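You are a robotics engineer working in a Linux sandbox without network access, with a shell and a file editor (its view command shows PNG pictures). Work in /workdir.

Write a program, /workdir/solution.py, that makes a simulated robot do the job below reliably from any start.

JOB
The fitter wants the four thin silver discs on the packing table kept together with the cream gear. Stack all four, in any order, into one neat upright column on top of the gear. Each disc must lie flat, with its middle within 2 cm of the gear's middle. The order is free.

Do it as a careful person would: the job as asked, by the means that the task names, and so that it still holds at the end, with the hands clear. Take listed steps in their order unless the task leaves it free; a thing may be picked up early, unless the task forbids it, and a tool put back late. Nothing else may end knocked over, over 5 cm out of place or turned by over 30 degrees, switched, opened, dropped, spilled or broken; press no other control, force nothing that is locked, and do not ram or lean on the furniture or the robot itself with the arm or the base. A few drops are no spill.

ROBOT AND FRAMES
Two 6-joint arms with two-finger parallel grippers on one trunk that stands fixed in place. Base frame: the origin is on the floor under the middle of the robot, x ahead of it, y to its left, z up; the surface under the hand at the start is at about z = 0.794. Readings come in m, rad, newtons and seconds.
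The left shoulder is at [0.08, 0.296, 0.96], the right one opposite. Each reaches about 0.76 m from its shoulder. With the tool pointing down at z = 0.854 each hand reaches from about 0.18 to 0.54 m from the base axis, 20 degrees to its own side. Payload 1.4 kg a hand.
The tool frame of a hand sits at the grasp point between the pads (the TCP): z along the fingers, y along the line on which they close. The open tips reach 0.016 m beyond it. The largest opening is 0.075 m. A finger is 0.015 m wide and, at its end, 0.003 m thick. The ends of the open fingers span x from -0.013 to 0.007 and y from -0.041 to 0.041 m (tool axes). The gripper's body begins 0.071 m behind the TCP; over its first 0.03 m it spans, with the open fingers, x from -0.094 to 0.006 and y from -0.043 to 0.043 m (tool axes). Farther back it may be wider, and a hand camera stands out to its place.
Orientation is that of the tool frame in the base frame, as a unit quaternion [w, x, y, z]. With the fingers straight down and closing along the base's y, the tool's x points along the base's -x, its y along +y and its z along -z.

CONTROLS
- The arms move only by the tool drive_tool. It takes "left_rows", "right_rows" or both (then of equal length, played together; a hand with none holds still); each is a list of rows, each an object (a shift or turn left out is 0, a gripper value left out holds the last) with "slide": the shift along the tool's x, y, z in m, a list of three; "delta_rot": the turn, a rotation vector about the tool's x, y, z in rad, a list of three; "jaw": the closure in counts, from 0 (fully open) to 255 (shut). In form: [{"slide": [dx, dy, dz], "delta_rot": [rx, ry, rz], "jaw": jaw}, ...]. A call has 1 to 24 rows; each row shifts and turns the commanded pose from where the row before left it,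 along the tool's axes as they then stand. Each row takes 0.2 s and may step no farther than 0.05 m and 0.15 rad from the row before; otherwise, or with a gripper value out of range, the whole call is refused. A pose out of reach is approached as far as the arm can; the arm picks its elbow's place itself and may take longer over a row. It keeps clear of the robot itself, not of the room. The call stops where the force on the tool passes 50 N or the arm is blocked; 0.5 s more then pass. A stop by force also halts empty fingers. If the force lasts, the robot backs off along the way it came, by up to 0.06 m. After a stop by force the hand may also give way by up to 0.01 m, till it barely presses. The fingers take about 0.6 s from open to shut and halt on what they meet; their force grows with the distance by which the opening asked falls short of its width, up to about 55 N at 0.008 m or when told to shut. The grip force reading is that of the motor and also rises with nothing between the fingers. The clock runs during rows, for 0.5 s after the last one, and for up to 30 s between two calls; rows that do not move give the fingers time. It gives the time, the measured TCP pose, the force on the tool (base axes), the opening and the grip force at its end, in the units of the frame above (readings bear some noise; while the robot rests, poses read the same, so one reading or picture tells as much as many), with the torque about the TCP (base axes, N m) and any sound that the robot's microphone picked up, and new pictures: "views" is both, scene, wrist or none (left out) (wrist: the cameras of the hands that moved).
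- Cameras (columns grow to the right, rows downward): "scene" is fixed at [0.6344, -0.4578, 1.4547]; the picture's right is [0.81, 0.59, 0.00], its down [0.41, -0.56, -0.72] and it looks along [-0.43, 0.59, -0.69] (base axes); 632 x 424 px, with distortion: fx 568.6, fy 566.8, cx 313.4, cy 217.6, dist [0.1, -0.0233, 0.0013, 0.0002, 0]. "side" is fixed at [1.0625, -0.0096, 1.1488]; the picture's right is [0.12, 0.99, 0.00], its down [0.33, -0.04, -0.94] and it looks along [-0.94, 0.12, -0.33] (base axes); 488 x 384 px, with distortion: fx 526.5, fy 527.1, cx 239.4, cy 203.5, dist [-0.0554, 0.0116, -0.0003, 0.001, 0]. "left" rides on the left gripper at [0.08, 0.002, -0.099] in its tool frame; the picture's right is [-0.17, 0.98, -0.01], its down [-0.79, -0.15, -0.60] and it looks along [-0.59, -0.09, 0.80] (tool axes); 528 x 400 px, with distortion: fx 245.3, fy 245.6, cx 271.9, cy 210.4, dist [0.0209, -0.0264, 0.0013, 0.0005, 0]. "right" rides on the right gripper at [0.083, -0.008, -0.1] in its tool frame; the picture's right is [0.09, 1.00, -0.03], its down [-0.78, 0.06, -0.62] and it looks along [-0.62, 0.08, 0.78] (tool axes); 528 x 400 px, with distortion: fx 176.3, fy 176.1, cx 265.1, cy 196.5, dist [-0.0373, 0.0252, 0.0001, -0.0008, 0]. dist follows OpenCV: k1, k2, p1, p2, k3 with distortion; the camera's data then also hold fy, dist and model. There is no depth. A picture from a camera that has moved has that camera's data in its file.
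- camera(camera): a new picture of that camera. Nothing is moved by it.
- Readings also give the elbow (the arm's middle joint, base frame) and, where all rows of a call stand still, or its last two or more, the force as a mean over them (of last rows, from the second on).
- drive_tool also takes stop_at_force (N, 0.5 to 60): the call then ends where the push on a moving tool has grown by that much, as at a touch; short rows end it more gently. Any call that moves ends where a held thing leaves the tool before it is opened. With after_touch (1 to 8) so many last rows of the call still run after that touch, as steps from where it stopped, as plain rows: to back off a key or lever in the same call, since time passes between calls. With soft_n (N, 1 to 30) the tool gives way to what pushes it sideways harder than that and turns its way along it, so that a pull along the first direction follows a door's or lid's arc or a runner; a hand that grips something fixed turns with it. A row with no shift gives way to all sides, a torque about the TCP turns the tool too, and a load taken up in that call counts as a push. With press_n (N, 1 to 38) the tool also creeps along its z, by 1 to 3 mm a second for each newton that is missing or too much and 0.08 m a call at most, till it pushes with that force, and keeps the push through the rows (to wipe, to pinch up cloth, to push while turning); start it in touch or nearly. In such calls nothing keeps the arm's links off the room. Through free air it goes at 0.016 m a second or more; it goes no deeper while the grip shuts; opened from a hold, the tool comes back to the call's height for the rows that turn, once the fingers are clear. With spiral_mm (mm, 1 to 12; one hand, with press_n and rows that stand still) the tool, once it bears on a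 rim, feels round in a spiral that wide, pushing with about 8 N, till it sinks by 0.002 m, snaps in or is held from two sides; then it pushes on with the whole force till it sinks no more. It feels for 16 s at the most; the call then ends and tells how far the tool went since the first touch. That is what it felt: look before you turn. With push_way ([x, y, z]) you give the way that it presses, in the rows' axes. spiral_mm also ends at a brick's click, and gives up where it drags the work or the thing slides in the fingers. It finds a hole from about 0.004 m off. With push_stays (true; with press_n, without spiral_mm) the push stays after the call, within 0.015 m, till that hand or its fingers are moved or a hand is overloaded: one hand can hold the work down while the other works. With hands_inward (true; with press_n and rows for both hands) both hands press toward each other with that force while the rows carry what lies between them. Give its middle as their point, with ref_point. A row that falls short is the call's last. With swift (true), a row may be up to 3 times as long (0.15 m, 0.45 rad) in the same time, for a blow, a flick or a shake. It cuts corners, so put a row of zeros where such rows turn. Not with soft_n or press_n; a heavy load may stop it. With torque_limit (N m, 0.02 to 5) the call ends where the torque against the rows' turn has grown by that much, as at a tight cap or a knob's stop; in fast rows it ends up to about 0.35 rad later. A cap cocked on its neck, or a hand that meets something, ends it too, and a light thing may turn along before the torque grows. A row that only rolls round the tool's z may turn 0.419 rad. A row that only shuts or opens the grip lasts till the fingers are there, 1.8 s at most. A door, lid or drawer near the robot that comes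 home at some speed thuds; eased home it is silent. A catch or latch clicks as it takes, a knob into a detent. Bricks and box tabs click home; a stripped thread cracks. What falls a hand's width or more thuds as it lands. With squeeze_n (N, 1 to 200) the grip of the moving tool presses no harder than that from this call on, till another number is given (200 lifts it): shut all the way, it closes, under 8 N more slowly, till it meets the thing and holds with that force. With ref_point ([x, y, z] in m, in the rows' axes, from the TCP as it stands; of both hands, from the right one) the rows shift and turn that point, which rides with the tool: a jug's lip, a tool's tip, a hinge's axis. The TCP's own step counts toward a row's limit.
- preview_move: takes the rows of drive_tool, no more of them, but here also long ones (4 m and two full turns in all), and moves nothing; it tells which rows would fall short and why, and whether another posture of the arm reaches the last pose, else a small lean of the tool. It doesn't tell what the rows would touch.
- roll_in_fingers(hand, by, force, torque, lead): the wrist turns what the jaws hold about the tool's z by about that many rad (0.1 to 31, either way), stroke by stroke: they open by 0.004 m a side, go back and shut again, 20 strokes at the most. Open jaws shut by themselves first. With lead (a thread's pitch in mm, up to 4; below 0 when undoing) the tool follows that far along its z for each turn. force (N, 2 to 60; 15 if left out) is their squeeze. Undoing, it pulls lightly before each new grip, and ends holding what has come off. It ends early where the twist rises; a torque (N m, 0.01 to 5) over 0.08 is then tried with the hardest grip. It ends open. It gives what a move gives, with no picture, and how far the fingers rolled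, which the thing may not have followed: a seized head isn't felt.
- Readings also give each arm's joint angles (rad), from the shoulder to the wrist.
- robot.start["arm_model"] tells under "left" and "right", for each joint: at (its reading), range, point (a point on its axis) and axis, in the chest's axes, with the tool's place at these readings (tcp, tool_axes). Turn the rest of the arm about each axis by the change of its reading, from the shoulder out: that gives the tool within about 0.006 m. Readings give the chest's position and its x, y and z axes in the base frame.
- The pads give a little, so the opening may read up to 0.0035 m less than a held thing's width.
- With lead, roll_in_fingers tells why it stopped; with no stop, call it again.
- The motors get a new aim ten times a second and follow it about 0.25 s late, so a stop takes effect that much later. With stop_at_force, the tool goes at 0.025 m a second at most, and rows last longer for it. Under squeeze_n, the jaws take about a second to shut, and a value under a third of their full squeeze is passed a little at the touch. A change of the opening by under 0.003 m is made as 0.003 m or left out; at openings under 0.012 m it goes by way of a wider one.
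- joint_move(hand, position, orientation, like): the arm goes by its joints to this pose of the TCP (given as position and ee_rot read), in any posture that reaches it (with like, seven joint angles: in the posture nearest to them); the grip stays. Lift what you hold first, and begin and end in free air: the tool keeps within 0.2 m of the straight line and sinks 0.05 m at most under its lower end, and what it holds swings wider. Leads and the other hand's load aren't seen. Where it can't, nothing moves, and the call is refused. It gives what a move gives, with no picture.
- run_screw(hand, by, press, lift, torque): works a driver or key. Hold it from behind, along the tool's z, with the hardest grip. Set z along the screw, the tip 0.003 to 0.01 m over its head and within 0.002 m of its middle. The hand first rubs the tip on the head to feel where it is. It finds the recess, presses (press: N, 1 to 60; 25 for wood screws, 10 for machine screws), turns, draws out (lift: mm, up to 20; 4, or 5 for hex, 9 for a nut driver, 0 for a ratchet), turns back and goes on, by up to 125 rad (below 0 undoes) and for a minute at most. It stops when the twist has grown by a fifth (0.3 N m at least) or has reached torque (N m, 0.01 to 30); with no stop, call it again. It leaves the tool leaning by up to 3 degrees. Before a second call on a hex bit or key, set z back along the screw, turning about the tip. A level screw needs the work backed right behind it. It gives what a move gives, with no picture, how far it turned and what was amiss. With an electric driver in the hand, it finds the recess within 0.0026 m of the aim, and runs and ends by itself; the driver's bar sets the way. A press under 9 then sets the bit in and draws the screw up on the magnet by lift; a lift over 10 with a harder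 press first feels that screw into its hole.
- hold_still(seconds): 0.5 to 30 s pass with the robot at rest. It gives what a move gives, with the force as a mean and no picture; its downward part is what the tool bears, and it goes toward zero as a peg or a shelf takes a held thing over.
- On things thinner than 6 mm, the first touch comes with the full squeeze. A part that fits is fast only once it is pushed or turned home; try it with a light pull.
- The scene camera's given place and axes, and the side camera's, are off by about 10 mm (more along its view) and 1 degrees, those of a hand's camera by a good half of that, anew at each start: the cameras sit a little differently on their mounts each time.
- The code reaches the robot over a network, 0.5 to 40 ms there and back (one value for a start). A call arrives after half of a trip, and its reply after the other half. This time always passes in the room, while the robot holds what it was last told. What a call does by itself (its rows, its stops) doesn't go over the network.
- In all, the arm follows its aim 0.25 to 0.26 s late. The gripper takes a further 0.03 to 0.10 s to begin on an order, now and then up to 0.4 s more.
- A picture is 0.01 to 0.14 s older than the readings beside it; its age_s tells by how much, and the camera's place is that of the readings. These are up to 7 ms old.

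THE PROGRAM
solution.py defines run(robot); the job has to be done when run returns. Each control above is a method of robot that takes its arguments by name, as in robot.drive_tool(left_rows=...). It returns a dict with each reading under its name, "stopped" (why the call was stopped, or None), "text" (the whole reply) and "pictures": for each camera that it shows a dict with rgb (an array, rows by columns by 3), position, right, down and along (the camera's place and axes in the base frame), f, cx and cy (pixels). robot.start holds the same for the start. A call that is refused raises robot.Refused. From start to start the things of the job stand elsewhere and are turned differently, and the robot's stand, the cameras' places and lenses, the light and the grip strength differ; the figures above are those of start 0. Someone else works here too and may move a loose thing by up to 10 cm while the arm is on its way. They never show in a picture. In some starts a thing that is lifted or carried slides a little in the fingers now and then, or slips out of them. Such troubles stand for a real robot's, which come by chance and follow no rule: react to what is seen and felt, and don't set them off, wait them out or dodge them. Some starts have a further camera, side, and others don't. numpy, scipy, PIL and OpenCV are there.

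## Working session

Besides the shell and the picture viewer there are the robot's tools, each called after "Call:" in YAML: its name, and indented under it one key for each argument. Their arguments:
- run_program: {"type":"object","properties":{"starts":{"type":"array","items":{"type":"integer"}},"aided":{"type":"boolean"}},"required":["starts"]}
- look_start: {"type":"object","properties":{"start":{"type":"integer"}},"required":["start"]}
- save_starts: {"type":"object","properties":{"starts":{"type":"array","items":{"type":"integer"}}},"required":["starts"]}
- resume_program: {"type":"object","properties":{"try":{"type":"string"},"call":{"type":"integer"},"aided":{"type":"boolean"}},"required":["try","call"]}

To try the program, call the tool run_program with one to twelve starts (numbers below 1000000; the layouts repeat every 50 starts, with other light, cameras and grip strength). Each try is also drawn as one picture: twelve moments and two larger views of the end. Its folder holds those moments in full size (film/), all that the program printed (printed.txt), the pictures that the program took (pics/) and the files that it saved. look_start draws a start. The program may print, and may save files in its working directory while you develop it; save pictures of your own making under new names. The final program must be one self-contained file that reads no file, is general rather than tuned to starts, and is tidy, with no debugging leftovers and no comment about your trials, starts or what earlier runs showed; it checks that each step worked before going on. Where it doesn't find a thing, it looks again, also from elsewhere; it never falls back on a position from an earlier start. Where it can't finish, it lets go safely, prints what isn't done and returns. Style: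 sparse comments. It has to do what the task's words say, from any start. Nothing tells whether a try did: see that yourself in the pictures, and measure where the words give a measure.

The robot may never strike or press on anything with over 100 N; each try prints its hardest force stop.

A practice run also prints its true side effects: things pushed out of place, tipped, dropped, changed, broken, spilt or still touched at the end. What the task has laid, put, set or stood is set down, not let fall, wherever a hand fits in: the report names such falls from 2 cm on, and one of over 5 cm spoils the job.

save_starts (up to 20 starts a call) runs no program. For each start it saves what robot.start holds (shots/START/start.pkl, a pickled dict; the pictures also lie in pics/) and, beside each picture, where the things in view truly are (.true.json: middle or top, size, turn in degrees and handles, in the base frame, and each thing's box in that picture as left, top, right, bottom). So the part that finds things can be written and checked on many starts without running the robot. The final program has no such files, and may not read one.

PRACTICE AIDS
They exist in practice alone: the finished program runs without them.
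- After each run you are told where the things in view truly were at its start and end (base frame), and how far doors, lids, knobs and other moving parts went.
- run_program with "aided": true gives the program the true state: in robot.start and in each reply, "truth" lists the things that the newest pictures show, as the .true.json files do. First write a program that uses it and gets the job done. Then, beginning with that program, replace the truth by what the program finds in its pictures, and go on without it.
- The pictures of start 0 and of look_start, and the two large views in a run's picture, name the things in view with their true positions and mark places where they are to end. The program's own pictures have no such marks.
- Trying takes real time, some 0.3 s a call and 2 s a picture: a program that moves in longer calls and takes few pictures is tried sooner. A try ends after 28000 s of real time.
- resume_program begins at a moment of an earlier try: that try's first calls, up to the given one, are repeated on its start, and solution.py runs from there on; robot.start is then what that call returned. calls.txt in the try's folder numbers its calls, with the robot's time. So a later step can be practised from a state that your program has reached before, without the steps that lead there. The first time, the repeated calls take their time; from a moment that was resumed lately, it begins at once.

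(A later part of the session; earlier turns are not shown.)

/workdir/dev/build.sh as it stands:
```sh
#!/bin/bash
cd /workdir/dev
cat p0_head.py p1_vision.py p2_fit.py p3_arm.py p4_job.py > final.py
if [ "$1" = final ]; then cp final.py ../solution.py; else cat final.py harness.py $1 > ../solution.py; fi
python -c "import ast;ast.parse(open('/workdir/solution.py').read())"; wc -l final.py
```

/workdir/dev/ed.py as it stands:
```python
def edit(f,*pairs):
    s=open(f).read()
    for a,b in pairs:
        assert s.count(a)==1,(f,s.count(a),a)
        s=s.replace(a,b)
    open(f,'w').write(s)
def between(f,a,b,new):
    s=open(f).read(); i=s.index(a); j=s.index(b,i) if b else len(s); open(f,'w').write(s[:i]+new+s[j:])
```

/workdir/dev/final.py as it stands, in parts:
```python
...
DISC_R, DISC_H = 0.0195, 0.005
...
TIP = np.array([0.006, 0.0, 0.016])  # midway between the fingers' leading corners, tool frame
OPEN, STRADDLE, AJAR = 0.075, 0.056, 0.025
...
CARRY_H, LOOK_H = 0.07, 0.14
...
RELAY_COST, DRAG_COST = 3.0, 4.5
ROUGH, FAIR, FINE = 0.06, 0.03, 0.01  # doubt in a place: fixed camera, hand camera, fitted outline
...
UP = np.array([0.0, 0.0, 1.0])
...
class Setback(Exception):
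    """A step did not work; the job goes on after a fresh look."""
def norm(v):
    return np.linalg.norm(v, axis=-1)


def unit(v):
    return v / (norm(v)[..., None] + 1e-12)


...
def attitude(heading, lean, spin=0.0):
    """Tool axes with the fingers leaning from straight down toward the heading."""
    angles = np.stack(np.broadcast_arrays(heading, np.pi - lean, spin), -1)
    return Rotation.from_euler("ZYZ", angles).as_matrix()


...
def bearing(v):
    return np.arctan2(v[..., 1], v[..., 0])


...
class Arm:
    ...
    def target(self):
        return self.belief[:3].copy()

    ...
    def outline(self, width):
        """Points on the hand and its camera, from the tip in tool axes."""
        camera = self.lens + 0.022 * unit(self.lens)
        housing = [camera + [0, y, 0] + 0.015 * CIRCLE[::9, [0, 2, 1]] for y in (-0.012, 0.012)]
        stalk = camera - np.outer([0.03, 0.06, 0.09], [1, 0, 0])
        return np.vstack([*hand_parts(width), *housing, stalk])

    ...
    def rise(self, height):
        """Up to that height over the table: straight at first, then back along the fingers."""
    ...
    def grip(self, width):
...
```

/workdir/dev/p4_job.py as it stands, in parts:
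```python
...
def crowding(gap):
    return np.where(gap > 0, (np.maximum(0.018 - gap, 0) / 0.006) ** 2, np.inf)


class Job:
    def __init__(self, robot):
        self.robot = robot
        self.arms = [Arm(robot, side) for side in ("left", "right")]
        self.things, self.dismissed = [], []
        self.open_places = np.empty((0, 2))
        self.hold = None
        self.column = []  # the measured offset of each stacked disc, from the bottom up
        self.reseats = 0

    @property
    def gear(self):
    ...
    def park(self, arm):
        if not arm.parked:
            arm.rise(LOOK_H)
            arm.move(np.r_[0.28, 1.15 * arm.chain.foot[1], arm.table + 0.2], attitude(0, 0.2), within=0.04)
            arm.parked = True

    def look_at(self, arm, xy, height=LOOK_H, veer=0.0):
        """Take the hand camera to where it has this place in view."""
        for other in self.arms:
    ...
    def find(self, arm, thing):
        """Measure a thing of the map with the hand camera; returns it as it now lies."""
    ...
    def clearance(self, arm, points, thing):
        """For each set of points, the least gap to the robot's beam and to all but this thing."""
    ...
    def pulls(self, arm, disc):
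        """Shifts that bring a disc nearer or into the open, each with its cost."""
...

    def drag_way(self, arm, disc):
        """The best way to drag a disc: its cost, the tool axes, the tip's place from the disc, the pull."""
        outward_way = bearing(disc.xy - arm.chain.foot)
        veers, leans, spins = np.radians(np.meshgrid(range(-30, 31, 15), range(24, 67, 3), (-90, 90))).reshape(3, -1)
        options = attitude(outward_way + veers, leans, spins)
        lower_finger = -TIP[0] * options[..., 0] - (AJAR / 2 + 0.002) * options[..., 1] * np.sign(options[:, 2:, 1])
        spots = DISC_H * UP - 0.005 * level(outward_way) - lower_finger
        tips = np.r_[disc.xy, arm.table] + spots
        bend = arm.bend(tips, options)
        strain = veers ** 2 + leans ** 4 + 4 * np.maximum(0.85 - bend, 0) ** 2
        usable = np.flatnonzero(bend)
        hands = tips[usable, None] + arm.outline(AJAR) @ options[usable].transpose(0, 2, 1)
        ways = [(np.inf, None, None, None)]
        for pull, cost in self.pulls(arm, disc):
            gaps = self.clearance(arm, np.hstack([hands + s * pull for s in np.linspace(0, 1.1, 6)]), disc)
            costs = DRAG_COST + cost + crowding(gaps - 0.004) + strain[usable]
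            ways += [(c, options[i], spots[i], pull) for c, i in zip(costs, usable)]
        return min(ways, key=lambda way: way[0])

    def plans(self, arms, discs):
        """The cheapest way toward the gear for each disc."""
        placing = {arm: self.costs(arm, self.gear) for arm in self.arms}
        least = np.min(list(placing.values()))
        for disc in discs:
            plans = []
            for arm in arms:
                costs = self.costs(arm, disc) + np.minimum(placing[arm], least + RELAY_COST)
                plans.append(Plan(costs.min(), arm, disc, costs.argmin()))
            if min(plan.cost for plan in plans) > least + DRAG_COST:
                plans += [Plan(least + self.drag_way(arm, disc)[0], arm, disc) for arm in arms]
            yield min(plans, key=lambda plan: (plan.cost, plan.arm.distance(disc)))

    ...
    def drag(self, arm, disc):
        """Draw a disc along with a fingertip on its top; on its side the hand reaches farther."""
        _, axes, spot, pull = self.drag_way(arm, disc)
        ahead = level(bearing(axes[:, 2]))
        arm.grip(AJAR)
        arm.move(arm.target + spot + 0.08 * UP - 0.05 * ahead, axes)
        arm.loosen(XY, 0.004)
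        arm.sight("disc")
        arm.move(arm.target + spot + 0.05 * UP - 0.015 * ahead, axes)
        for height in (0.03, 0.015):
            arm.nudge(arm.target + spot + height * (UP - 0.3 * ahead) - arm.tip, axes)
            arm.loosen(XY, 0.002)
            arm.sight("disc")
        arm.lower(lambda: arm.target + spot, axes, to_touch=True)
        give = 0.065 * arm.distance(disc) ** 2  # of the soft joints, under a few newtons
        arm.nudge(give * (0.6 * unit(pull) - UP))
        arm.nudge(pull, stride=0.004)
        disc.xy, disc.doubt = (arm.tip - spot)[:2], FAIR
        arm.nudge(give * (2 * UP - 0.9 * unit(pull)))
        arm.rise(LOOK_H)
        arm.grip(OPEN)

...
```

Call:
run_program:
  starts: [40,41,42,43,44,45,46,47,48,49]
  aided: false

```text
start 40: the program ran to its end; ended at 246 s after 214 calls; force stops 0; side effects: none; picture: runs/034_start40/film.png
truly, at the start (base frame, m): tension disc middle [0.56, -0.339, 0.786], turned 69.0 degrees; nylon change gear middle [0.424, -0.626, 0.795], turned 74.0 degrees; tension disc middle [0.314, -0.57, 0.786], turned -87.0 degrees; tension disc middle [0.713, -0.441, 0.786], turned -145.0 degrees; tension disc middle [0.445, -0.747, 0.786], turned -127.0 degrees; wax ring middle [0.622, -0.627, 0.792], turned -129.0 degrees
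truly, at the end (base frame, m): tension disc middle [0.425, -0.626, 0.813], turned 31.0 degrees; nylon change gear middle [0.424, -0.626, 0.795], turned 74.0 degrees; tension disc middle [0.424, -0.625, 0.808], turned -81.0 degrees; tension disc middle [0.424, -0.628, 0.818], turned -176.0 degrees; tension disc middle [0.423, -0.624, 0.823], turned -117.0 degrees
Looking again: the disc is no longer where it was.
Done: 4 discs lie on the gear, at most 2 mm off its middle.

start 41: the program ran to its end; ended at 786 s after 551 calls; force stops 0; side effects: none; picture: runs/034_start41/film.png
truly, at the start (base frame, m): tension disc middle [0.457, -0.028, 0.798], turned -77.0 degrees; nylon change gear middle [0.544, 0.097, 0.806], turned -101.0 degrees; tension disc middle [0.547, -0.025, 0.798], turned 71.0 degrees; tension disc middle [0.733, 0.077, 0.798], turned 21.0 degrees; tension disc middle [0.616, -0.014, 0.798], turned 59.0 degrees; wax ring middle [0.701, 0.014, 0.803], turned -85.0 degrees
truly, at the end (base frame, m): tension disc middle [0.543, 0.098, 0.82], turned -53.0 degrees; nylon change gear middle [0.544, 0.096, 0.806], turned -101.0 degrees; tension disc middle [0.543, 0.096, 0.825], turned 84.0 degrees; tension disc middle [0.751, 0.089, 0.798], turned 60.0 degrees; tension disc middle [0.539, 0.099, 0.83], turned 42.0 degrees
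Looking again: stopped in row 1 (left hand): the held thing left the tool; the commanded pose is now the measured one.
Looking again: the disc is not where it was thought to be.
Looking again: the disc is not where it was thought to be.
Looking again: the disc is not where it was thought to be.
Not done: only 3 of the 4 discs were seen lying flat in the column on the gear.

start 42: the program ran to its end; ended at 336 s after 282 calls; force stops 0; side effects: none; picture: runs/034_start42/film.png
truly, at the start (base frame, m): tension disc middle [0.343, -0.013, 0.797], turned 122.0 degrees; nylon change gear middle [0.379, -0.18, 0.806], turned -44.0 degrees; tension disc middle [0.458, -0.331, 0.797], turned 53.0 degrees; tension disc middle [0.618, -0.089, 0.797], turned -13.0 degrees; tension disc middle [0.586, -0.389, 0.797], turned 27.0 degrees; wax ring middle [0.635, -0.164, 0.803], turned -91.0 degrees
truly, at the end (base frame, m): tension disc middle [0.376, -0.18, 0.819], turned 98.0 degrees; nylon change gear middle [0.379, -0.18, 0.806], turned -44.0 degrees; tension disc middle [0.377, -0.182, 0.824], turned 79.0 degrees; tension disc middle [0.377, -0.182, 0.834], turned -9.0 degrees; tension disc middle [0.374, -0.181, 0.829], turned 58.0 degrees; wax ring middle [0.635, -0.164, 0.803], turned -91.0 degrees
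Done: 4 discs lie on the gear, at most 3 mm off its middle.

start 43: the program ran to its end; ended at 333 s after 293 calls; force stops 0; side effects: none; picture: runs/034_start43/film.png
truly, at the start (base frame, m): tension disc middle [0.628, 0.168, 0.786], turned -151.0 degrees; nylon change gear middle [0.593, -0.01, 0.795], turned 34.0 degrees; tension disc middle [0.496, -0.033, 0.786], turned 141.0 degrees; tension disc middle [0.676, 0.066, 0.786], turned -99.0 degrees; tension disc middle [0.557, -0.227, 0.786], turned -65.0 degrees; wax ring middle [0.698, -0.041, 0.791], turned -95.0 degrees
truly, at the end (base frame, m): tension disc middle [0.599, -0.017, 0.813], turned -171.0 degrees; nylon change gear middle [0.601, -0.017, 0.795], turned 30.0 degrees; tension disc middle [0.601, -0.017, 0.823], turned -131.0 degrees; tension disc middle [0.601, -0.017, 0.818], turned -22.0 degrees; tension disc middle [0.602, -0.015, 0.808], turned -46.0 degrees
Looking again: the disc is no longer where it was.
Looking again: stopped in row 1 (left hand): the held thing left the tool; the commanded pose is now the measured one.
Looking again: stopped in row 1 (left hand): the held thing left the tool; the commanded pose is now the measured one.
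Looking again: the fingers missed the disc.
Done: 4 discs lie on the gear, at most 2 mm off its middle.

start 44: the program ran to its end; ended at 192 s after 179 calls; force stops 0; side effects: none; picture: runs/034_start44/film.png
truly, at the start (base frame, m): tension disc middle [0.38, -0.093, 0.802], turned 152.0 degrees; nylon change gear middle [0.442, -0.246, 0.811], turned 166.0 degrees; tension disc middle [0.327, -0.281, 0.802], turned -170.0 degrees; tension disc middle [0.561, -0.017, 0.802], turned 6.0 degrees; tension disc middle [0.444, -0.359, 0.802], turned 96.0 degrees; wax ring middle [0.624, -0.171, 0.808], turned -91.0 degrees
truly, at the end (base frame, m): tension disc middle [0.442, -0.247, 0.834], turned 119.0 degrees; nylon change gear middle [0.442, -0.246, 0.811], turned 166.0 degrees; tension disc middle [0.446, -0.246, 0.825], turned -165.0 degrees; tension disc middle [0.443, -0.248, 0.839], turned -19.0 degrees; tension disc middle [0.443, -0.246, 0.829], turned 113.0 degrees; wax ring middle [0.624, -0.171, 0.808], turned -91.0 degrees
Looking again: the disc is no longer where it was.
Done: 4 discs lie on the gear, at most 4 mm off its middle.

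start 45: the program ran to its end; ended at 189 s after 171 calls; force stops 0; side effects: none; picture: runs/034_start45/film.png
truly, at the start (base frame, m): tension disc middle [0.562, 0.219, 0.795], turned -5.0 degrees; nylon change gear middle [0.491, 0.142, 0.804], turned 65.0 degrees; tension disc middle [0.392, -0.044, 0.795], turned -89.0 degrees; tension disc middle [0.583, 0.084, 0.795], turned 130.0 degrees; tension disc middle [0.58, -0.198, 0.795], turned -6.0 degrees
truly, at the end (base frame, m): tension disc middle [0.49, 0.142, 0.822], turned -18.0 degrees; nylon change gear middle [0.491, 0.142, 0.804], turned 66.0 degrees; tension disc middle [0.49, 0.142, 0.817], turned -63.0 degrees; tension disc middle [0.492, 0.144, 0.827], turned 131.0 degrees; tension disc middle [0.489, 0.144, 0.832], turned 27.0 degrees
Done: 4 discs lie on the gear, at most 3 mm off its middle.

start 46: the program ran to its end; ended at 189 s after 170 calls; force stops 0; side effects: none; picture: runs/034_start46/film.png
truly, at the start (base frame, m): tension disc middle [0.352, 0.2, 0.79], turned 172.0 degrees; nylon change gear middle [0.49, -0.018, 0.799], turned 113.0 degrees; tension disc middle [0.412, -0.129, 0.79], turned -24.0 degrees; tension disc middle [0.642, 0.195, 0.79], turned 144.0 degrees; tension disc middle [0.478, -0.207, 0.79], turned 36.0 degrees; wax ring middle [0.617, 0.038, 0.796], turned -86.0 degrees
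truly, at the end (base frame, m): tension disc middle [0.492, -0.02, 0.822], turned 155.0 degrees; nylon change gear middle [0.49, -0.018, 0.799], turned 113.0 degrees; tension disc middle [0.488, -0.018, 0.813], turned -19.0 degrees; tension disc middle [0.488, -0.017, 0.827], turned 117.0 degrees; tension disc middle [0.487, -0.02, 0.817], turned 57.0 degrees
Done: 4 discs lie on the gear, at most 4 mm off its middle.

start 47: the program ran to its end; ended at 188 s after 181 calls; force stops 0; side effects: none; picture: runs/034_start47/film.png
truly, at the start (base frame, m): tension disc middle [0.476, 0.028, 0.792], turned 17.0 degrees; nylon change gear middle [0.393, -0.145, 0.801], turned -4.0 degrees; tension disc middle [0.487, -0.219, 0.792], turned 92.0 degrees; tension disc middle [0.507, -0.087, 0.792], turned -88.0 degrees; tension disc middle [0.551, -0.374, 0.792], turned -160.0 degrees; wax ring middle [0.616, -0.238, 0.798], turned -95.0 degrees
truly, at the end (base frame, m): tension disc middle [0.391, -0.146, 0.829], turned 2.0 degrees; nylon change gear middle [0.393, -0.145, 0.801], turned -4.0 degrees; tension disc middle [0.392, -0.146, 0.814], turned 108.0 degrees; tension disc middle [0.393, -0.146, 0.824], turned -94.0 degrees; tension disc middle [0.391, -0.147, 0.819], turned -162.0 degrees; wax ring middle [0.616, -0.238, 0.798], turned -95.0 degrees
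Looking again: the disc is no longer where it was.
Done: 4 discs lie on the gear, at most 2 mm off its middle.

start 48: the program ran to its end; ended at 178 s after 171 calls; force stops 0; side effects: none; picture: runs/034_start48/film.png
truly, at the start (base frame, m): tension disc middle [0.298, 0.691, 0.785], turned 3.0 degrees; nylon change gear middle [0.454, 0.616, 0.794], turned 4.0 degrees; tension disc middle [0.321, 0.554, 0.785], turned -48.0 degrees; tension disc middle [0.422, 0.779, 0.785], turned -51.0 degrees; tension disc middle [0.411, 0.539, 0.785], turned -21.0 degrees; wax ring middle [0.477, 0.696, 0.79], turned -43.0 degrees
truly, at the end (base frame, m): tension disc middle [0.452, 0.615, 0.817], turned -19.0 degrees; nylon change gear middle [0.454, 0.616, 0.794], turned 4.0 degrees; tension disc middle [0.453, 0.616, 0.807], turned -51.0 degrees; tension disc middle [0.455, 0.616, 0.822], turned -65.0 degrees; tension disc middle [0.452, 0.618, 0.812], turned -10.0 degrees; wax ring middle [0.477, 0.696, 0.79], turned -43.0 degrees
Done: 4 discs lie on the gear, at most 2 mm off its middle.

start 49: the program ran to its end; ended at 193 s after 181 calls; force stops 0; side effects: none; picture: runs/034_start49/film.png
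truly, at the start (base frame, m): tension disc middle [0.251, 0.037, 0.792], turned -116.0 degrees; nylon change gear middle [0.267, -0.052, 0.801], turned 55.0 degrees; tension disc middle [0.401, -0.248, 0.792], turned -136.0 degrees; tension disc middle [0.44, 0.087, 0.792], turned -131.0 degrees; tension disc middle [0.315, -0.188, 0.792], turned 109.0 degrees; wax ring middle [0.483, -0.026, 0.798], turned -87.0 degrees
truly, at the end (base frame, m): tension disc middle [0.266, -0.055, 0.824], turned -128.0 degrees; nylon change gear middle [0.267, -0.052, 0.801], turned 55.0 degrees; tension disc middle [0.267, -0.053, 0.819], turned -86.0 degrees; tension disc middle [0.268, -0.05, 0.829], turned -151.0 degrees; tension disc middle [0.268, -0.05, 0.814], turned 137.0 degrees; wax ring middle [0.483, -0.026, 0.798], turned -87.0 degrees
Looking again: the disc is no longer where it was.
Done: 4 discs lie on the gear, at most 4 mm off its middle.
```

View /workdir/runs/034_start41/film.png

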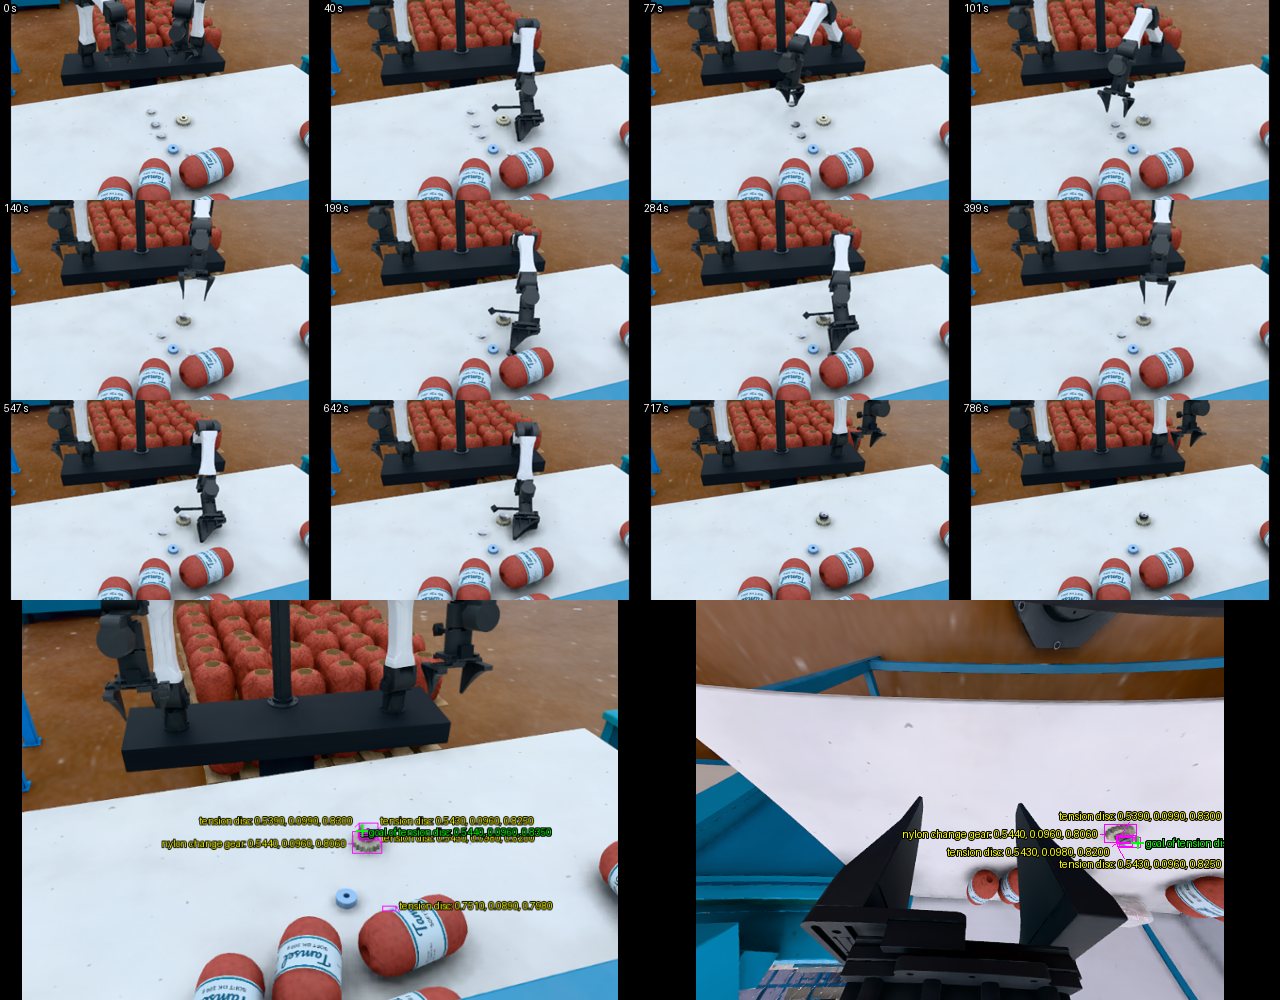

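```bash
cd /workdir/dev && mkdir -p v34 && cp p*.py final.py v34/ && ./build.sh && cat dr.py tr2.py
```

```text
1163 final.py
import sys,re,pickle,numpy as np
from final import *
np.set_printoptions(precision=1,suppress=True,linewidth=250)
for d in sys.argv[1:]:
    L=open(d+'/dev.txt').read().split('\n'); calls=None
    for i,l in enumerate(L):
        if re.search(r'\]\s+drag ',l):
            side=l.split()[-4] if False else ('left' if ' left ' in l else 'right')
            low=[x for x in L[i+1:i+10] if 'lowered' in x]
            if not low: continue
            n=int(low[0][1:5].split()[0])
            calls=calls or pickle.load(open(d+'/log.pkl','rb'))[1]
            def st(k):
                r=calls[k-1][2]; w,x,y,z=r[side+'_ee_rot']; R=Rotation.from_quat([x,y,z,w]).as_matrix(); tip=np.array(r[side+'_position'])+R@TIP
                t=min([t for t in r['truth'] if 'disc' in t['name']],key=lambda t:norm(t['centre']-tip)); return tip,np.array(t['centre']),r[side+'_ft_force'],R
            t0,d0,f0,R=st(n); print(d[-8:],side,n,'reach %.3f lean %.0f'%(norm(d0[:2]-[.06,.3 if side=='left' else -.3]),np.degrees(np.arccos(-R[2,2]))),'f',f0,end=' ')
            for k in range(n+1,n+9):
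                t1,d1,f1,_=st(k)
                if t1[2]-t0[2]>0.03: print('final disc %.0f'%(1e3*norm(d1-d0)),end=''); break
                print('| tip %.0f dz %.1f disc %.0f fz %.0f'%(1e3*norm((t1-t0)[:2]),1e3*(t1-t0)[2],1e3*norm(d1-d0),f1[2]),end=' ')
            print()
import pickle,numpy as np,sys
from final import *
np.set_printoptions(precision=1,suppress=True,linewidth=250)
run,a,b,side=sys.argv[1],int(sys.argv[2]),int(sys.argv[3]),sys.argv[4]
s,c=pickle.load(open('/workdir/runs/%s/log.pkl'%run,'rb'))
for k in range(a,b):
    n,kw,r=c[k-1]
    if n!='drive_tool': continue
    w,x,y,z=r[side+'_ee_rot']; R=Rotation.from_quat([x,y,z,w]).as_matrix(); tip=np.array(r[side+'_position'])+R@TIP
    t=min([t for t in r['truth'] if 'disc' in t['name']],key=lambda t:norm(t['centre']-tip))
    print(k,'cmd',1e3*R@np.sum([x.get('slide',[0,0,0]) for x in kw[side+'_rows']],0),tip*1e3,t['centre'],t['tilt'],r[side+'_ft_force'],r[side+'_width'],'lean %.1f'%np.degrees(np.arccos(-R[2,2])))
```

Call:
run_program:
  starts: [41,42,43]
  aided: true

```text
start 41: the program ran to its end; ended at 999 s after 683 calls; force stops 0; side effects: none; picture: runs/035_start41/film.png
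truly, at the start (base frame, m): tension disc middle [0.457, -0.028, 0.798], turned -77.0 degrees; nylon change gear middle [0.544, 0.097, 0.806], turned -101.0 degrees; tension disc middle [0.547, -0.025, 0.798], turned 71.0 degrees; tension disc middle [0.733, 0.077, 0.798], turned 21.0 degrees; tension disc middle [0.616, -0.014, 0.798], turned 59.0 degrees; wax ring middle [0.701, 0.014, 0.803], turned -85.0 degrees
truly, at the end (base frame, m): tension disc middle [0.544, 0.097, 0.82], turned -53.0 degrees; nylon change gear middle [0.544, 0.096, 0.806], turned -101.0 degrees; tension disc middle [0.543, 0.097, 0.825], turned 72.0 degrees; tension disc middle [0.757, 0.061, 0.798], turned -32.0 degrees; tension disc middle [0.605, -0.006, 0.798], turned 53.0 degrees
Looking again: stopped in row 1 (left hand): the held thing left the tool; the commanded pose is now the measured one.
Not done: only 2 of the 4 discs were seen lying flat in the column on the gear.

start 42: the program ran to its end; ended at 182 s after 172 calls; force stops 0; side effects: none; picture: runs/035_start42/film.png
truly, at the start (base frame, m): tension disc middle [0.343, -0.013, 0.797], turned 122.0 degrees; nylon change gear middle [0.379, -0.18, 0.806], turned -44.0 degrees; tension disc middle [0.458, -0.331, 0.797], turned 53.0 degrees; tension disc middle [0.618, -0.089, 0.797], turned -13.0 degrees; tension disc middle [0.586, -0.389, 0.797], turned 27.0 degrees; wax ring middle [0.635, -0.164, 0.803], turned -91.0 degrees
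truly, at the end (base frame, m): tension disc middle [0.375, -0.181, 0.819], turned 98.0 degrees; nylon change gear middle [0.379, -0.18, 0.806], turned -44.0 degrees; tension disc middle [0.377, -0.182, 0.824], turned 79.0 degrees; tension disc middle [0.375, -0.182, 0.834], turned 8.0 degrees; tension disc middle [0.376, -0.181, 0.829], turned 58.0 degrees; wax ring middle [0.635, -0.164, 0.803], turned -91.0 degrees
Done: 4 discs lie on the gear, at most 3 mm off its middle.

start 43: the program ran to its end; ended at 252 s after 215 calls; force stops 0; side effects: none; picture: runs/035_start43/film.png
truly, at the start (base frame, m): tension disc middle [0.628, 0.168, 0.786], turned -151.0 degrees; nylon change gear middle [0.593, -0.01, 0.795], turned 34.0 degrees; tension disc middle [0.496, -0.033, 0.786], turned 141.0 degrees; tension disc middle [0.676, 0.066, 0.786], turned -99.0 degrees; tension disc middle [0.557, -0.227, 0.786], turned -65.0 degrees; wax ring middle [0.698, -0.041, 0.791], turned -95.0 degrees
truly, at the end (base frame, m): tension disc middle [0.595, -0.013, 0.818], turned -168.0 degrees; nylon change gear middle [0.593, -0.01, 0.795], turned 34.0 degrees; tension disc middle [0.592, -0.011, 0.813], turned 132.0 degrees; tension disc middle [0.592, -0.01, 0.823], turned -107.0 degrees; tension disc middle [0.596, -0.009, 0.808], turned -46.0 degrees
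Looking again: the disc is no longer where it was.
Done: 4 discs lie on the gear, at most 4 mm off its middle.
```

```bash
cd /workdir/dev && python dr.py ../runs/035_start41 | cut -c1-260; sed -n 1,40p ../runs/035_start41/dev.txt | cut -c1-200; grep -n " drag \|lowered" ../runs/035_start41/dev.txt | cut -c1-130 | head -40
```

```text
_start41 left 25 reach 0.710 lean 48 f [-10.5, 4.2, 4.1] | tip 4 dz 0.3 disc 0 fz 4 | tip 87 dz -5.4 disc 0 fz 2 | tip 111 dz -5.3 disc 0 fz 1 | tip 123 dz -5.0 disc 0 fz -3 final disc 0
_start41 left 140 reach 0.710 lean 51 f [-8.1, 1.3, 2.3] | tip 3 dz -0.7 disc 1 fz 5 | tip 85 dz -5.8 disc 2 fz 2 | tip 111 dz -6.2 disc 2 fz 2 | tip 123 dz -5.5 disc 2 fz -4 final disc 194
_start41 left 168 reach 0.712 lean 52 f [-3.4, 0.5, 2.4] | tip 4 dz -1.2 disc 1 fz 6 | tip 85 dz -6.4 disc 2 fz -0 | tip 109 dz -6.9 disc 2 fz 1 | tip 118 dz -5.1 disc 2 fz -2 final disc 196
_start41 left 195 reach 0.712 lean 52 f [2.1, 0.4, 1.8] | tip 4 dz -0.5 disc 0 fz 3 | tip 86 dz -6.5 disc 1 fz 1 | tip 113 dz -7.4 disc 1 fz 1 | tip 123 dz -5.6 disc 194 fz -2 final disc 195
_start41 left 223 reach 0.714 lean 52 f [-8.3, 2.8, 3.0] | tip 4 dz -0.2 disc 0 fz 3 | tip 83 dz -6.5 disc 1 fz 2 | tip 110 dz -6.7 disc 1 fz 2 | tip 119 dz -4.8 disc 1 fz -3 final disc 197
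_start41 left 251 reach 0.713 lean 52 f [-2.2, 0.5, 2.8] | tip 4 dz -0.6 disc 0 fz 3 | tip 83 dz -6.2 disc 2 fz 2 | tip 109 dz -6.7 disc 2 fz 1 | tip 119 dz -5.2 disc 2 fz -4 final disc 196
_start41 left 279 reach 0.712 lean 52 f [-2.7, 1.2, 2.4] | tip 5 dz -0.6 disc 0 fz 3 | tip 87 dz -6.7 disc 3 fz 2 | tip 110 dz -7.1 disc 3 fz 2 | tip 120 dz -5.4 disc 3 fz -2 final disc 195
_start41 left 307 reach 0.709 lean 49 f [-2.3, 0.3, 3.2] | tip 4 dz -0.9 disc 0 fz 4 | tip 84 dz -6.5 disc 1 fz 4 | tip 109 dz -6.8 disc 1 fz 3 | tip 121 dz -5.3 disc 1 fz -3 final disc 193
_start41 left 335 reach 0.709 lean 50 f [-2.2, 0.2, 3.7] | tip 4 dz -0.7 disc 0 fz 4 | tip 82 dz -6.6 disc 2 fz 1 | tip 108 dz -7.0 disc 2 fz 2 | tip 120 dz -5.0 disc 2 fz -5 final disc 193
_start41 left 362 reach 0.708 lean 49 f [-4.6, 1.1, 3.0] | tip 5 dz -0.5 disc 1 fz 2 | tip 83 dz -6.3 disc 2 fz 1 | tip 109 dz -7.0 disc 2 fz 3 | tip 120 dz -5.5 disc 190 fz -4 final disc 192
_start41 left 389 reach 0.709 lean 50 f [-9.6, 2.0, 3.1] | tip 4 dz -0.5 disc 0 fz 2 | tip 84 dz -6.1 disc 14 fz 1 | tip 111 dz -6.4 disc 14 fz 2 | tip 123 dz -4.7 disc 191 fz -3 final disc 193
_start41 left 419 reach 0.717 lean 52 f [-6.7, 1.6, 3.6] | tip 3 dz -0.5 disc 0 fz 4 | tip 85 dz -6.5 disc 4 fz 1 | tip 110 dz -7.1 disc 4 fz 2 | tip 120 dz -5.4 disc 196 fz -3 final disc 198
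_start41 left 447 reach 0.722 lean 55 f [-7.8, 2.5, 3.9] | tip 3 dz -0.9 disc 1 fz 2 | tip 88 dz -6.7 disc 6 fz 2 | tip 115 dz -7.0 disc 6 fz 2 | tip 123 dz -4.5 disc 202 fz -3 final disc 204
_start41 left 475 reach 0.724 lean 55 f [-14.2, 4.8, 4.6] | tip 4 dz -0.4 disc 0 fz 4 | tip 84 dz -6.3 disc 1 fz 2 | tip 111 dz -6.7 disc 1 fz 2 | tip 119 dz -5.2 disc 1 fz -3 final disc 205
_start41 left 531 reach 0.725 lean 54 f [-4.8, 1.1, 4.2] | tip 3 dz -0.9 disc 0 fz 5 | tip 88 dz -6.5 disc 3 fz 2 | tip 115 dz -6.9 disc 3 fz 2 | tip 122 dz -5.0 disc 204 fz -2 final disc 206
_start41 left 562 reach 0.727 lean 57 f [-9.3, 2.4, 4.2] | tip 4 dz -1.1 disc 1 fz 5 | tip 86 dz -7.1 disc 1 fz 2 | tip 112 dz -7.3 disc 1 fz 2 | tip 120 dz -5.3 disc 1 fz -2 final disc 208
_start41 left 591 reach 0.727 lean 55 f [-4.9, 2.7, 3.3] | tip 4 dz -0.4 disc 0 fz 2 | tip 87 dz -6.6 disc 2 fz 2 | tip 115 dz -7.3 disc 2 fz 2 | tip 123 dz -5.0 disc 2 fz -2 final disc 208
_start41 left 619 reach 0.729 lean 60 f [-7.6, 2.6, 3.5] | tip 3 dz -1.3 disc 0 fz 3 | tip 91 dz -7.1 disc 1 fz 2 | tip 118 dz -7.4 disc 1 fz 2 | tip 122 dz -4.7 disc 209 fz -4 final disc 210
_start41 left 646 reach 0.730 lean 54 f [6.3, -2.1, 1.2] | tip 4 dz -1.6 disc 1 fz 4 | tip 86 dz -7.3 disc 6 fz 1 | tip 112 dz -7.9 disc 6 fz 2 | tip 120 dz -6.0 disc 6 fz -2 final disc 211
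_start41 left 674 reach 0.736 lean 63 f [-2.7, 0.7, 3.4] | tip 4 dz -0.9 disc 0 fz 1 | tip 93 dz -7.3 disc 1 fz 1 | tip 120 dz -7.8 disc 1 fz 0 | tip 121 dz -3.2 disc 1 fz -3 final disc 218
[  0    0.0]  map [gear(0.533,0.112 s0.99 d0.06) ring(0.946,0.380 s0.89 d0.06) ring(0.701,0.024 s0.73 d0.06) ring(0.763,0.136 s0.56 d0.06) ring(0.811,-0.091 s0.55 d0.06) ring(0.855,-0.227 s0.42 d0.06)
[  0    0.0]  find  left gear(0.533,0.112 s0.99 d0.06) 
[  3    6.1]    map [gear(0.542,0.091 s1.00 d0.03) ring(0.690,0.010 s0.76 d0.03) disc(0.730,0.065 s0.53 d0.03) disc(0.607,-0.007 s0.47 d0.03) disc(0.444,-0.029 s0.46 d0.03) disc(0.535,-0.017 s0.46 d0.
[  3    6.1]    sight left gear True q0.95 tgt [0.5369 0.0987 0.8005] sd [11.8  7.6 10.3] h 136.9 tgt-true [-7.1  1.7  5.5] rot [0.6 0.7 0.1] sc [0.    0.025] lens 2 
[  3    6.1]  find  left disc(0.725,0.072 s0.53 d0.03) 
[  5    9.5]    map [ring(0.683,0.027 s0.73 d0.03) disc(0.722,0.082 s0.66 d0.03) disc(0.604,0.002 s0.51 d0.03) disc(0.439,-0.021 s0.46 d0.03) disc(0.529,-0.009 s0.46 d0.03) ring(0.946,0.380 s0.89 d0.0
[  5    9.5]    sight left disc True q0.80 tgt [0.7257 0.0788 0.7952] sd [5.3 6.3 5.2] h 150.9 tgt-true [-7.3  1.8  0.2] rot [0.2 1.3 0.3] sc [-0.003  0.042] lens 2 
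[  5    9.5]  drag  left disc(0.726,0.079 s0.66 d0.01) 
[  6   14.6]    grip 0.025 -> 0.024 tip-tgt [-112.2   32.   148.9]
[  8   19.5]    pic tip [0.6805 0.0783 0.8886] aim-tip [ 1.1 -1.5 -3.6] [0.733, 0.077, 0.798] 0
[  8   19.5]    sight left disc True q0.89 tgt [0.7348 0.0731 0.7934] sd [2.6 2.8 3. ] h 95.2 tgt-true [ 1.8 -3.9 -1.6] rot [-0.1  0.9  0.1] sc [0.004 0.047] lens 2 
[ 11   22.4]    pic tip [0.7297 0.0676 0.8388] aim-tip [ 0.7  2.6 -5.8] [0.733, 0.077, 0.798] 0
[ 11   22.4]    sight left disc True q0.91 tgt [0.7349 0.0774 0.7955] sd [1.6 1.4 1.9] h 43.3 tgt-true [1.9 0.4 0.5] rot [0.1 0.5 1.7] sc [0.002 0.045] lens 2 
[ 13   24.2]    pic tip [0.7355 0.0749 0.8255] aim-tip [ 0.7  0.3 -5.5] [0.733, 0.077, 0.798] 0
[ 13   24.2]    sight left disc True q0.81 tgt [0.7333 0.0755 0.7955] sd [1.4 1.3 1.5] h 30.0 tgt-true [ 0.3 -1.5  0.5] rot [-0.2  1.1  1.6] sc [0.    0.047] lens 2 
[ 25   33.1]    lowered {'to_touch': True} True tip-goal [ 5.5 -3.1 -0.8] h 14.4 elbow 0.66 
[ 32   49.1]    grip 0.075 -> 0.0752 tip-tgt [-150.    69.5  157.2]
[ 32   49.1]  find  left disc(0.439,-0.021 s0.46 d0.03) 
[ 34   55.1]    map [gear(0.537,0.099 s1.00 d0.01) disc(0.539,-0.025 s0.45 d0.03) disc(0.610,-0.014 s0.42 d0.03) disc(0.459,-0.022 s0.41 d0.03) ring(0.687,0.025 s0.73 d0.03) ring(0.946,0.380 s0.89 d0.
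[ 34   55.1]    sight left disc True q0.76 tgt [ 0.4576 -0.0324  0.7936] sd [3.5 3.9 4.7] h 137.1 tgt-true [ 0.6 -4.4 -1.4] rot [0.5 0.2 1.4] sc [0.002 0.046] lens 3 
[ 34   55.1]  pick  left disc(0.458,-0.032 s0.41 d0.01) 3 
[ 35   55.1]    stance head-40 lean24
[ 37   57.9]    sight left disc True q0.82 tgt [ 0.4598 -0.0287  0.7962] sd [1.8 1.7 2.7] h 92.3 tgt-true [ 2.8 -0.7  1.2] rot [0.4 0.1 3.6] sc [0.005 0.043] lens 4 
[ 39   60.1]    sight left disc True q0.84 tgt [ 0.4588 -0.0281  0.7975] sd [1.3 1.3 1.8] h 53.8 tgt-true [ 1.8 -0.1  2.5] rot [0.4 0.2 3.5] sc [0.003 0.042] lens 5 
[ 41   62.0]    sight left disc True q0.87 tgt [ 0.4581 -0.0287  0.7983] sd [1.1 1.2 1.3] h 28.0 tgt-true [ 1.1 -0.7  3.3] rot [0.4 0.6 3.5] sc [-0.001  0.041] lens 5 
[ 41   62.0]    grasp  left [ 0.4581 -0.0287  0.7983] head-40 lean24 3 {'on_table': True}
[ 42   64.2]      grip 0.056 -> 0.056 tip-tgt [ 1.2  1.  25.3]
[ 53   72.1]      lowered {'to_touch': True} True tip-goal [-0.4 -1.1 -1.1] h -1.1 elbow 1.33 
[ 55   74.9]      grip 0 -> 0.038 tip-tgt [ 3.2 -4.  -1.3]
[ 57   78.0]  stack  
[ 58   78.0]    stance head-23 lean24
[ 60   80.8]    sight left gear True q0.96 tgt [0.5423 0.0983 0.7978] sd [1.9 1.1 2. ] h 65.5 tgt-true [-1.7  1.3  2.8] rot [0.2 0.8 3.5] sc [0.004 0.038] lens 5 
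[ 60   80.8]    disc_near q0.78 shift [1.3 0.1 0.1] slant 1.7 true tilt 0
[ 62   82.7]    sight left gear True q0.95 tgt [0.5423 0.0982 0.798 ] sd [1.8 1.1 1.8] h 42.9 tgt-true [-1.7  1.2  3. ] rot [0.2 0.7 3.5] sc [0.004 0.03 ] lens 5 
[ 62   82.7]    disc_near q0.71 shift [ 0.3  0.3 -0. ] slant 1.2 true tilt 0
[ 67   86.6]    lowered {'to_touch': False} False tip-goal [ 0.3 -0.1  0.3] h 24.2 elbow 1.22 ('TRUEHOVER', [0.0, 0.0, 4.7], 0)
[ 68   88.4]    grip 0.056 -> 0.056 tip-tgt [-0.8  0.2 24.4]
[ 71   92.1]    grip 0.075 -> 0.0752 tip-tgt [-3.   1.7 76.5]
[ 71   92.1]    inspect  left None 
[ 72   92.8]      sight left gear True q0.94 tgt [0.5424 0.0984 0.7984] sd [1.8 1.1 2. ] h 76.2 tgt-true [-1.6  2.4  3.4] rot [0.3 0.7 3.5] sc [0.004 0.036] lens 6 
8:[  5    9.5]  drag  left disc(0.726,0.079 s0.66 d0.01) 
16:[ 25   33.1]    lowered {'to_touch': True} True tip-goal [ 5.5 -3.1 -0.8] h 14.4 elbow 0.66 
28:[ 53   72.1]      lowered {'to_touch': True} True tip-goal [-0.4 -1.1 -1.1] h -1.1 elbow 1.33 
36:[ 67   86.6]    lowered {'to_touch': False} False tip-goal [ 0.3 -0.1  0.3] h 24.2 elbow 1.22 ('TRUEHOVER', [0.0, 0.0, 4.7], 0)
53:[ 95  115.2]      lowered {'to_touch': True} True tip-goal [ 1.1 -0.5 -0.7] h -0.7 elbow 1.19 
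62:[112  132.4]    lowered {'to_touch': False} False tip-goal [ 0.3 -0.6  0. ] h 29.3 elbow 1.56 ('TRUEHOVER', [-1.0, 1.0, 3.7], 1
72:[120  143.0]  drag  left disc(0.734,0.080 s0.58 d0.01) 
80:[140  165.7]    lowered {'to_touch': True} True tip-goal [ 6.2 -1.8  0.4] h 16.2 elbow 0.76 
85:[149  186.6]  drag  left disc(0.731,0.078 s0.62 d0.01) 
93:[168  208.3]    lowered {'to_touch': True} True tip-goal [ 5.7 -1.5 -0. ] h 15.7 elbow 0.65 
98:[177  228.6]  drag  left disc(0.727,0.075 s0.59 d0.01) 
106:[195  250.3]    lowered {'to_touch': True} True tip-goal [ 7.5 -2.4 -0.1] h 15.7 elbow 0.65 
111:[204  271.2]  drag  left disc(0.730,0.072 s0.61 d0.01) 
119:[223  293.2]    lowered {'to_touch': True} True tip-goal [ 7.4 -2.  -1.4] h 14.3 elbow 0.61 
124:[232  314.1]  drag  left disc(0.727,0.073 s0.57 d0.01) 
132:[251  336.6]    lowered {'to_touch': True} True tip-goal [ 5.9 -1.9 -0.8] h 15.0 elbow 0.66 
137:[260  357.3]  drag  left disc(0.725,0.075 s0.54 d0.01) 
145:[279  379.7]    lowered {'to_touch': True} True tip-goal [ 6.2 -2.1 -0.7] h 15.0 elbow 0.68 
150:[288  400.1]  drag  left disc(0.723,0.077 s0.58 d0.01) 
158:[307  422.4]    lowered {'to_touch': True} True tip-goal [ 7.4 -2.4 -0.2] h 15.0 elbow 0.55 
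163:[316  442.9]  drag  left disc(0.723,0.076 s0.55 d0.01) 
171:[335  465.8]    lowered {'to_touch': True} True tip-goal [ 6.7 -2.   0.2] h 15.4 elbow 0.56 
176:[344  486.8]  drag  left disc(0.723,0.077 s0.53 d0.01) 
184:[362  509.1]    lowered {'to_touch': True} True tip-goal [ 6.8 -1.7 -0.9] h 14.3 elbow 0.57 
189:[371  529.9]  drag  left disc(0.724,0.075 s0.59 d0.01) 
197:[389  551.0]    lowered {'to_touch': True} True tip-goal [ 7.  -2.   0.4] h 15.6 elbow 0.56 
202:[398  571.3]  drag  left disc(0.725,0.062 s0.59 d0.01) 
210:[419  594.6]    lowered {'to_touch': True} True tip-goal [ 6.7 -1.9 -1.2] h 14.6 elbow 0.59 
215:[429  616.5]  drag  left disc(0.735,0.061 s0.57 d0.01) 
223:[447  638.1]    lowered {'to_touch': True} True tip-goal [ 6.3 -1.9 -1.4] h 14.9 elbow 0.69 
228:[456  659.3]  drag  left disc(0.732,0.056 s0.58 d0.01) 
236:[475  681.1]    lowered {'to_touch': True} True tip-goal [ 5.7 -1.5 -2.6] h 13.7 elbow 0.65 
248:[503  720.3]      lowered {'to_touch': True} True tip-goal [ 3.6 -1.9  1. ] h 1.0 elbow 0.95 
257:[511  734.5]  drag  left disc(0.737,0.062 s0.56 d0.01) 
265:[531  757.4]    lowered {'to_touch': True} True tip-goal [ 4.5 -1.3 -2.1] h 14.2 elbow 0.61 
270:[540  778.8]  drag  left disc(0.740,0.059 s0.66 d0.01) 
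278:[562  802.9]    lowered {'to_touch': True} True tip-goal [ 5.3 -2.1 -2.2] h 14.6 elbow 0.71 
283:[571  825.2]  drag  left disc(0.737,0.058 s0.64 d0.01) 
291:[591  848.2]    lowered {'to_touch': True} True tip-goal [ 6.9 -2.  -2.6] h 13.7 elbow 0.58 
296:[600  869.5]  drag  left disc(0.744,0.055 s0.57 d0.01) 
```

```bash
cd /workdir/dev && python dr.py ../runs/033_start* ../runs/027_start* ../runs/035_start4[23] | cut -c1-220
```

```text
3_start2 left 29 reach 0.695 lean 49 f [-9.5, 2.9, 3.4] | tip 3 dz 0.3 disc 0 fz 5 | tip 80 dz -0.2 disc 82 fz 3 | tip 106 dz -0.5 disc 108 fz 5 | tip 118 dz 0.3 disc 121 fz -1 final disc 124
3_start8 right 86 reach 0.758 lean 67 f [2.7, -0.7, 0.9] | tip 6 dz -0.8 disc 2 fz 1 | tip 97 dz -2.0 disc 92 fz 2 | tip 125 dz -2.6 disc 119 fz 2 | tip 121 dz -0.5 disc 121 fz -4 final disc 121
3_start8 right 197 reach 0.654 lean 38 f [-0.8, -0.1, 4.5] | tip 7 dz 0.3 disc 10 fz 6 | tip 66 dz 0.1 disc 63 fz 5 | tip 87 dz 0.2 disc 84 fz -2 final disc 84
_start86 left 40 reach 0.717 lean 47 f [-3.3, -1.1, 4.8] | tip 7 dz 0.4 disc 8 fz 4 | tip 85 dz -0.8 disc 83 fz 4 | tip 112 dz -0.9 disc 110 fz 4 | tip 120 dz 0.5 disc 123 fz -2 final disc 125
_start81 right 147 reach 0.636 lean 35 f [-2.3, -1.4, 3.9] | tip 7 dz -0.5 disc 8 fz 7 | tip 42 dz -0.5 disc 40 fz 6 | tip 66 dz 0.6 disc 60 fz -2 final disc 60
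_start81 right 221 reach 0.645 lean 36 f [4.1, -2.6, 2.5] | tip 6 dz -0.5 disc 7 fz 6 | tip 52 dz -0.6 disc 49 fz 4 | tip 73 dz -0.2 disc 68 fz -1 final disc 68
_start43 left 121 reach 0.666 lean 38 f [0.6, -0.2, 3.9] | tip 5 dz -0.9 disc 7 fz 6 | tip 67 dz -1.2 disc 65 fz 4 | tip 85 dz 0.3 disc 84 fz -2 final disc 84
```

```bash
cd /workdir/dev && python - <<'EOF'
from ed import edit, between
between('p4_job.py','    def drag_way(self, arm, disc):','    def plans(self','''    def drag_way(self, arm, disc):
        """The best way to drag a disc: its cost, the tool axes, the tip's place from the disc, the pull."""
        grid = np.meshgrid(np.radians(range(-40, 41, 10)), np.radians(range(24, 67, 3)), (-1, 1), (0, 1))
        veers, leans, sides, hooked = np.reshape(grid, (4, -1))
        options = attitude(bearing(disc.xy - arm.chain.foot) + veers, leans, sides * np.pi / 2)
        ahead = unit(options[..., 2] * [1, 1, 0])
        lower_finger = -TIP[0] * options[..., 0] - (AJAR / 2 + 0.002) * options[..., 1] * np.sign(options[:, 2:, 1])
        spots = DISC_H * UP + np.where(hooked, DISC_R + 0.003, -0.005)[:, None] * ahead - lower_finger
        tips = np.r_[disc.xy, arm.table] + spots
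        bend = arm.bend(tips, options)
        strain = veers ** 2 + leans ** 4 + 4 * np.maximum(0.85 - bend, 0) ** 2 + 8 * (hooked != self.hooking)
        usable = np.flatnonzero(bend)
        hands = tips[usable, None] + arm.outline(AJAR) @ options[usable].transpose(0, 2, 1)
        ways = [(np.inf, None, None, None)]
        for pull, cost in self.pulls(arm, disc):
            gaps = self.clearance(arm, np.hstack([hands + s * pull for s in np.linspace(0, 1.1, 6)]), disc)
            skew = 20 * hooked * norm(ahead + unit(pull)) ** 2  # a disc rolls off a skewed finger
            costs = DRAG_COST + cost + crowding(gaps - 0.004) + (strain + skew)[usable]
            ways += [(c, options[i], spots[i], pull) for c, i in zip(costs, usable)]
        return min(ways, key=lambda way: way[0])

''')
edit('p4_job.py',
('''        self.reseats = 0
''','''        self.reseats = 0
        self.hooking = False  # whether to drag a disc by its far rim rather than by its top
'''),
('''"""Draw a disc along with a fingertip on its top; on its side the hand reaches farther."""''','''"""Draw a disc along with one fingertip; on its side the hand reaches farther."""'''),
('''        disc.xy, disc.doubt = (arm.tip - spot)[:2], FAIR
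''','''        origin, disc.xy, disc.doubt = arm.target[:2], (arm.tip - spot)[:2], FAIR
'''),
('''        arm.rise(LOOK_H)
        arm.grip(OPEN)
''','''        arm.rise(LOOK_H)
        arm.grip(OPEN)
        if (self.find(arm, disc).xy - origin) @ unit(pull[:2]) < 0.025:
            self.hooking = True
            raise Setback("the disc did not come along")
'''))
EOF
./build.sh
```

```text
1169 final.py
```

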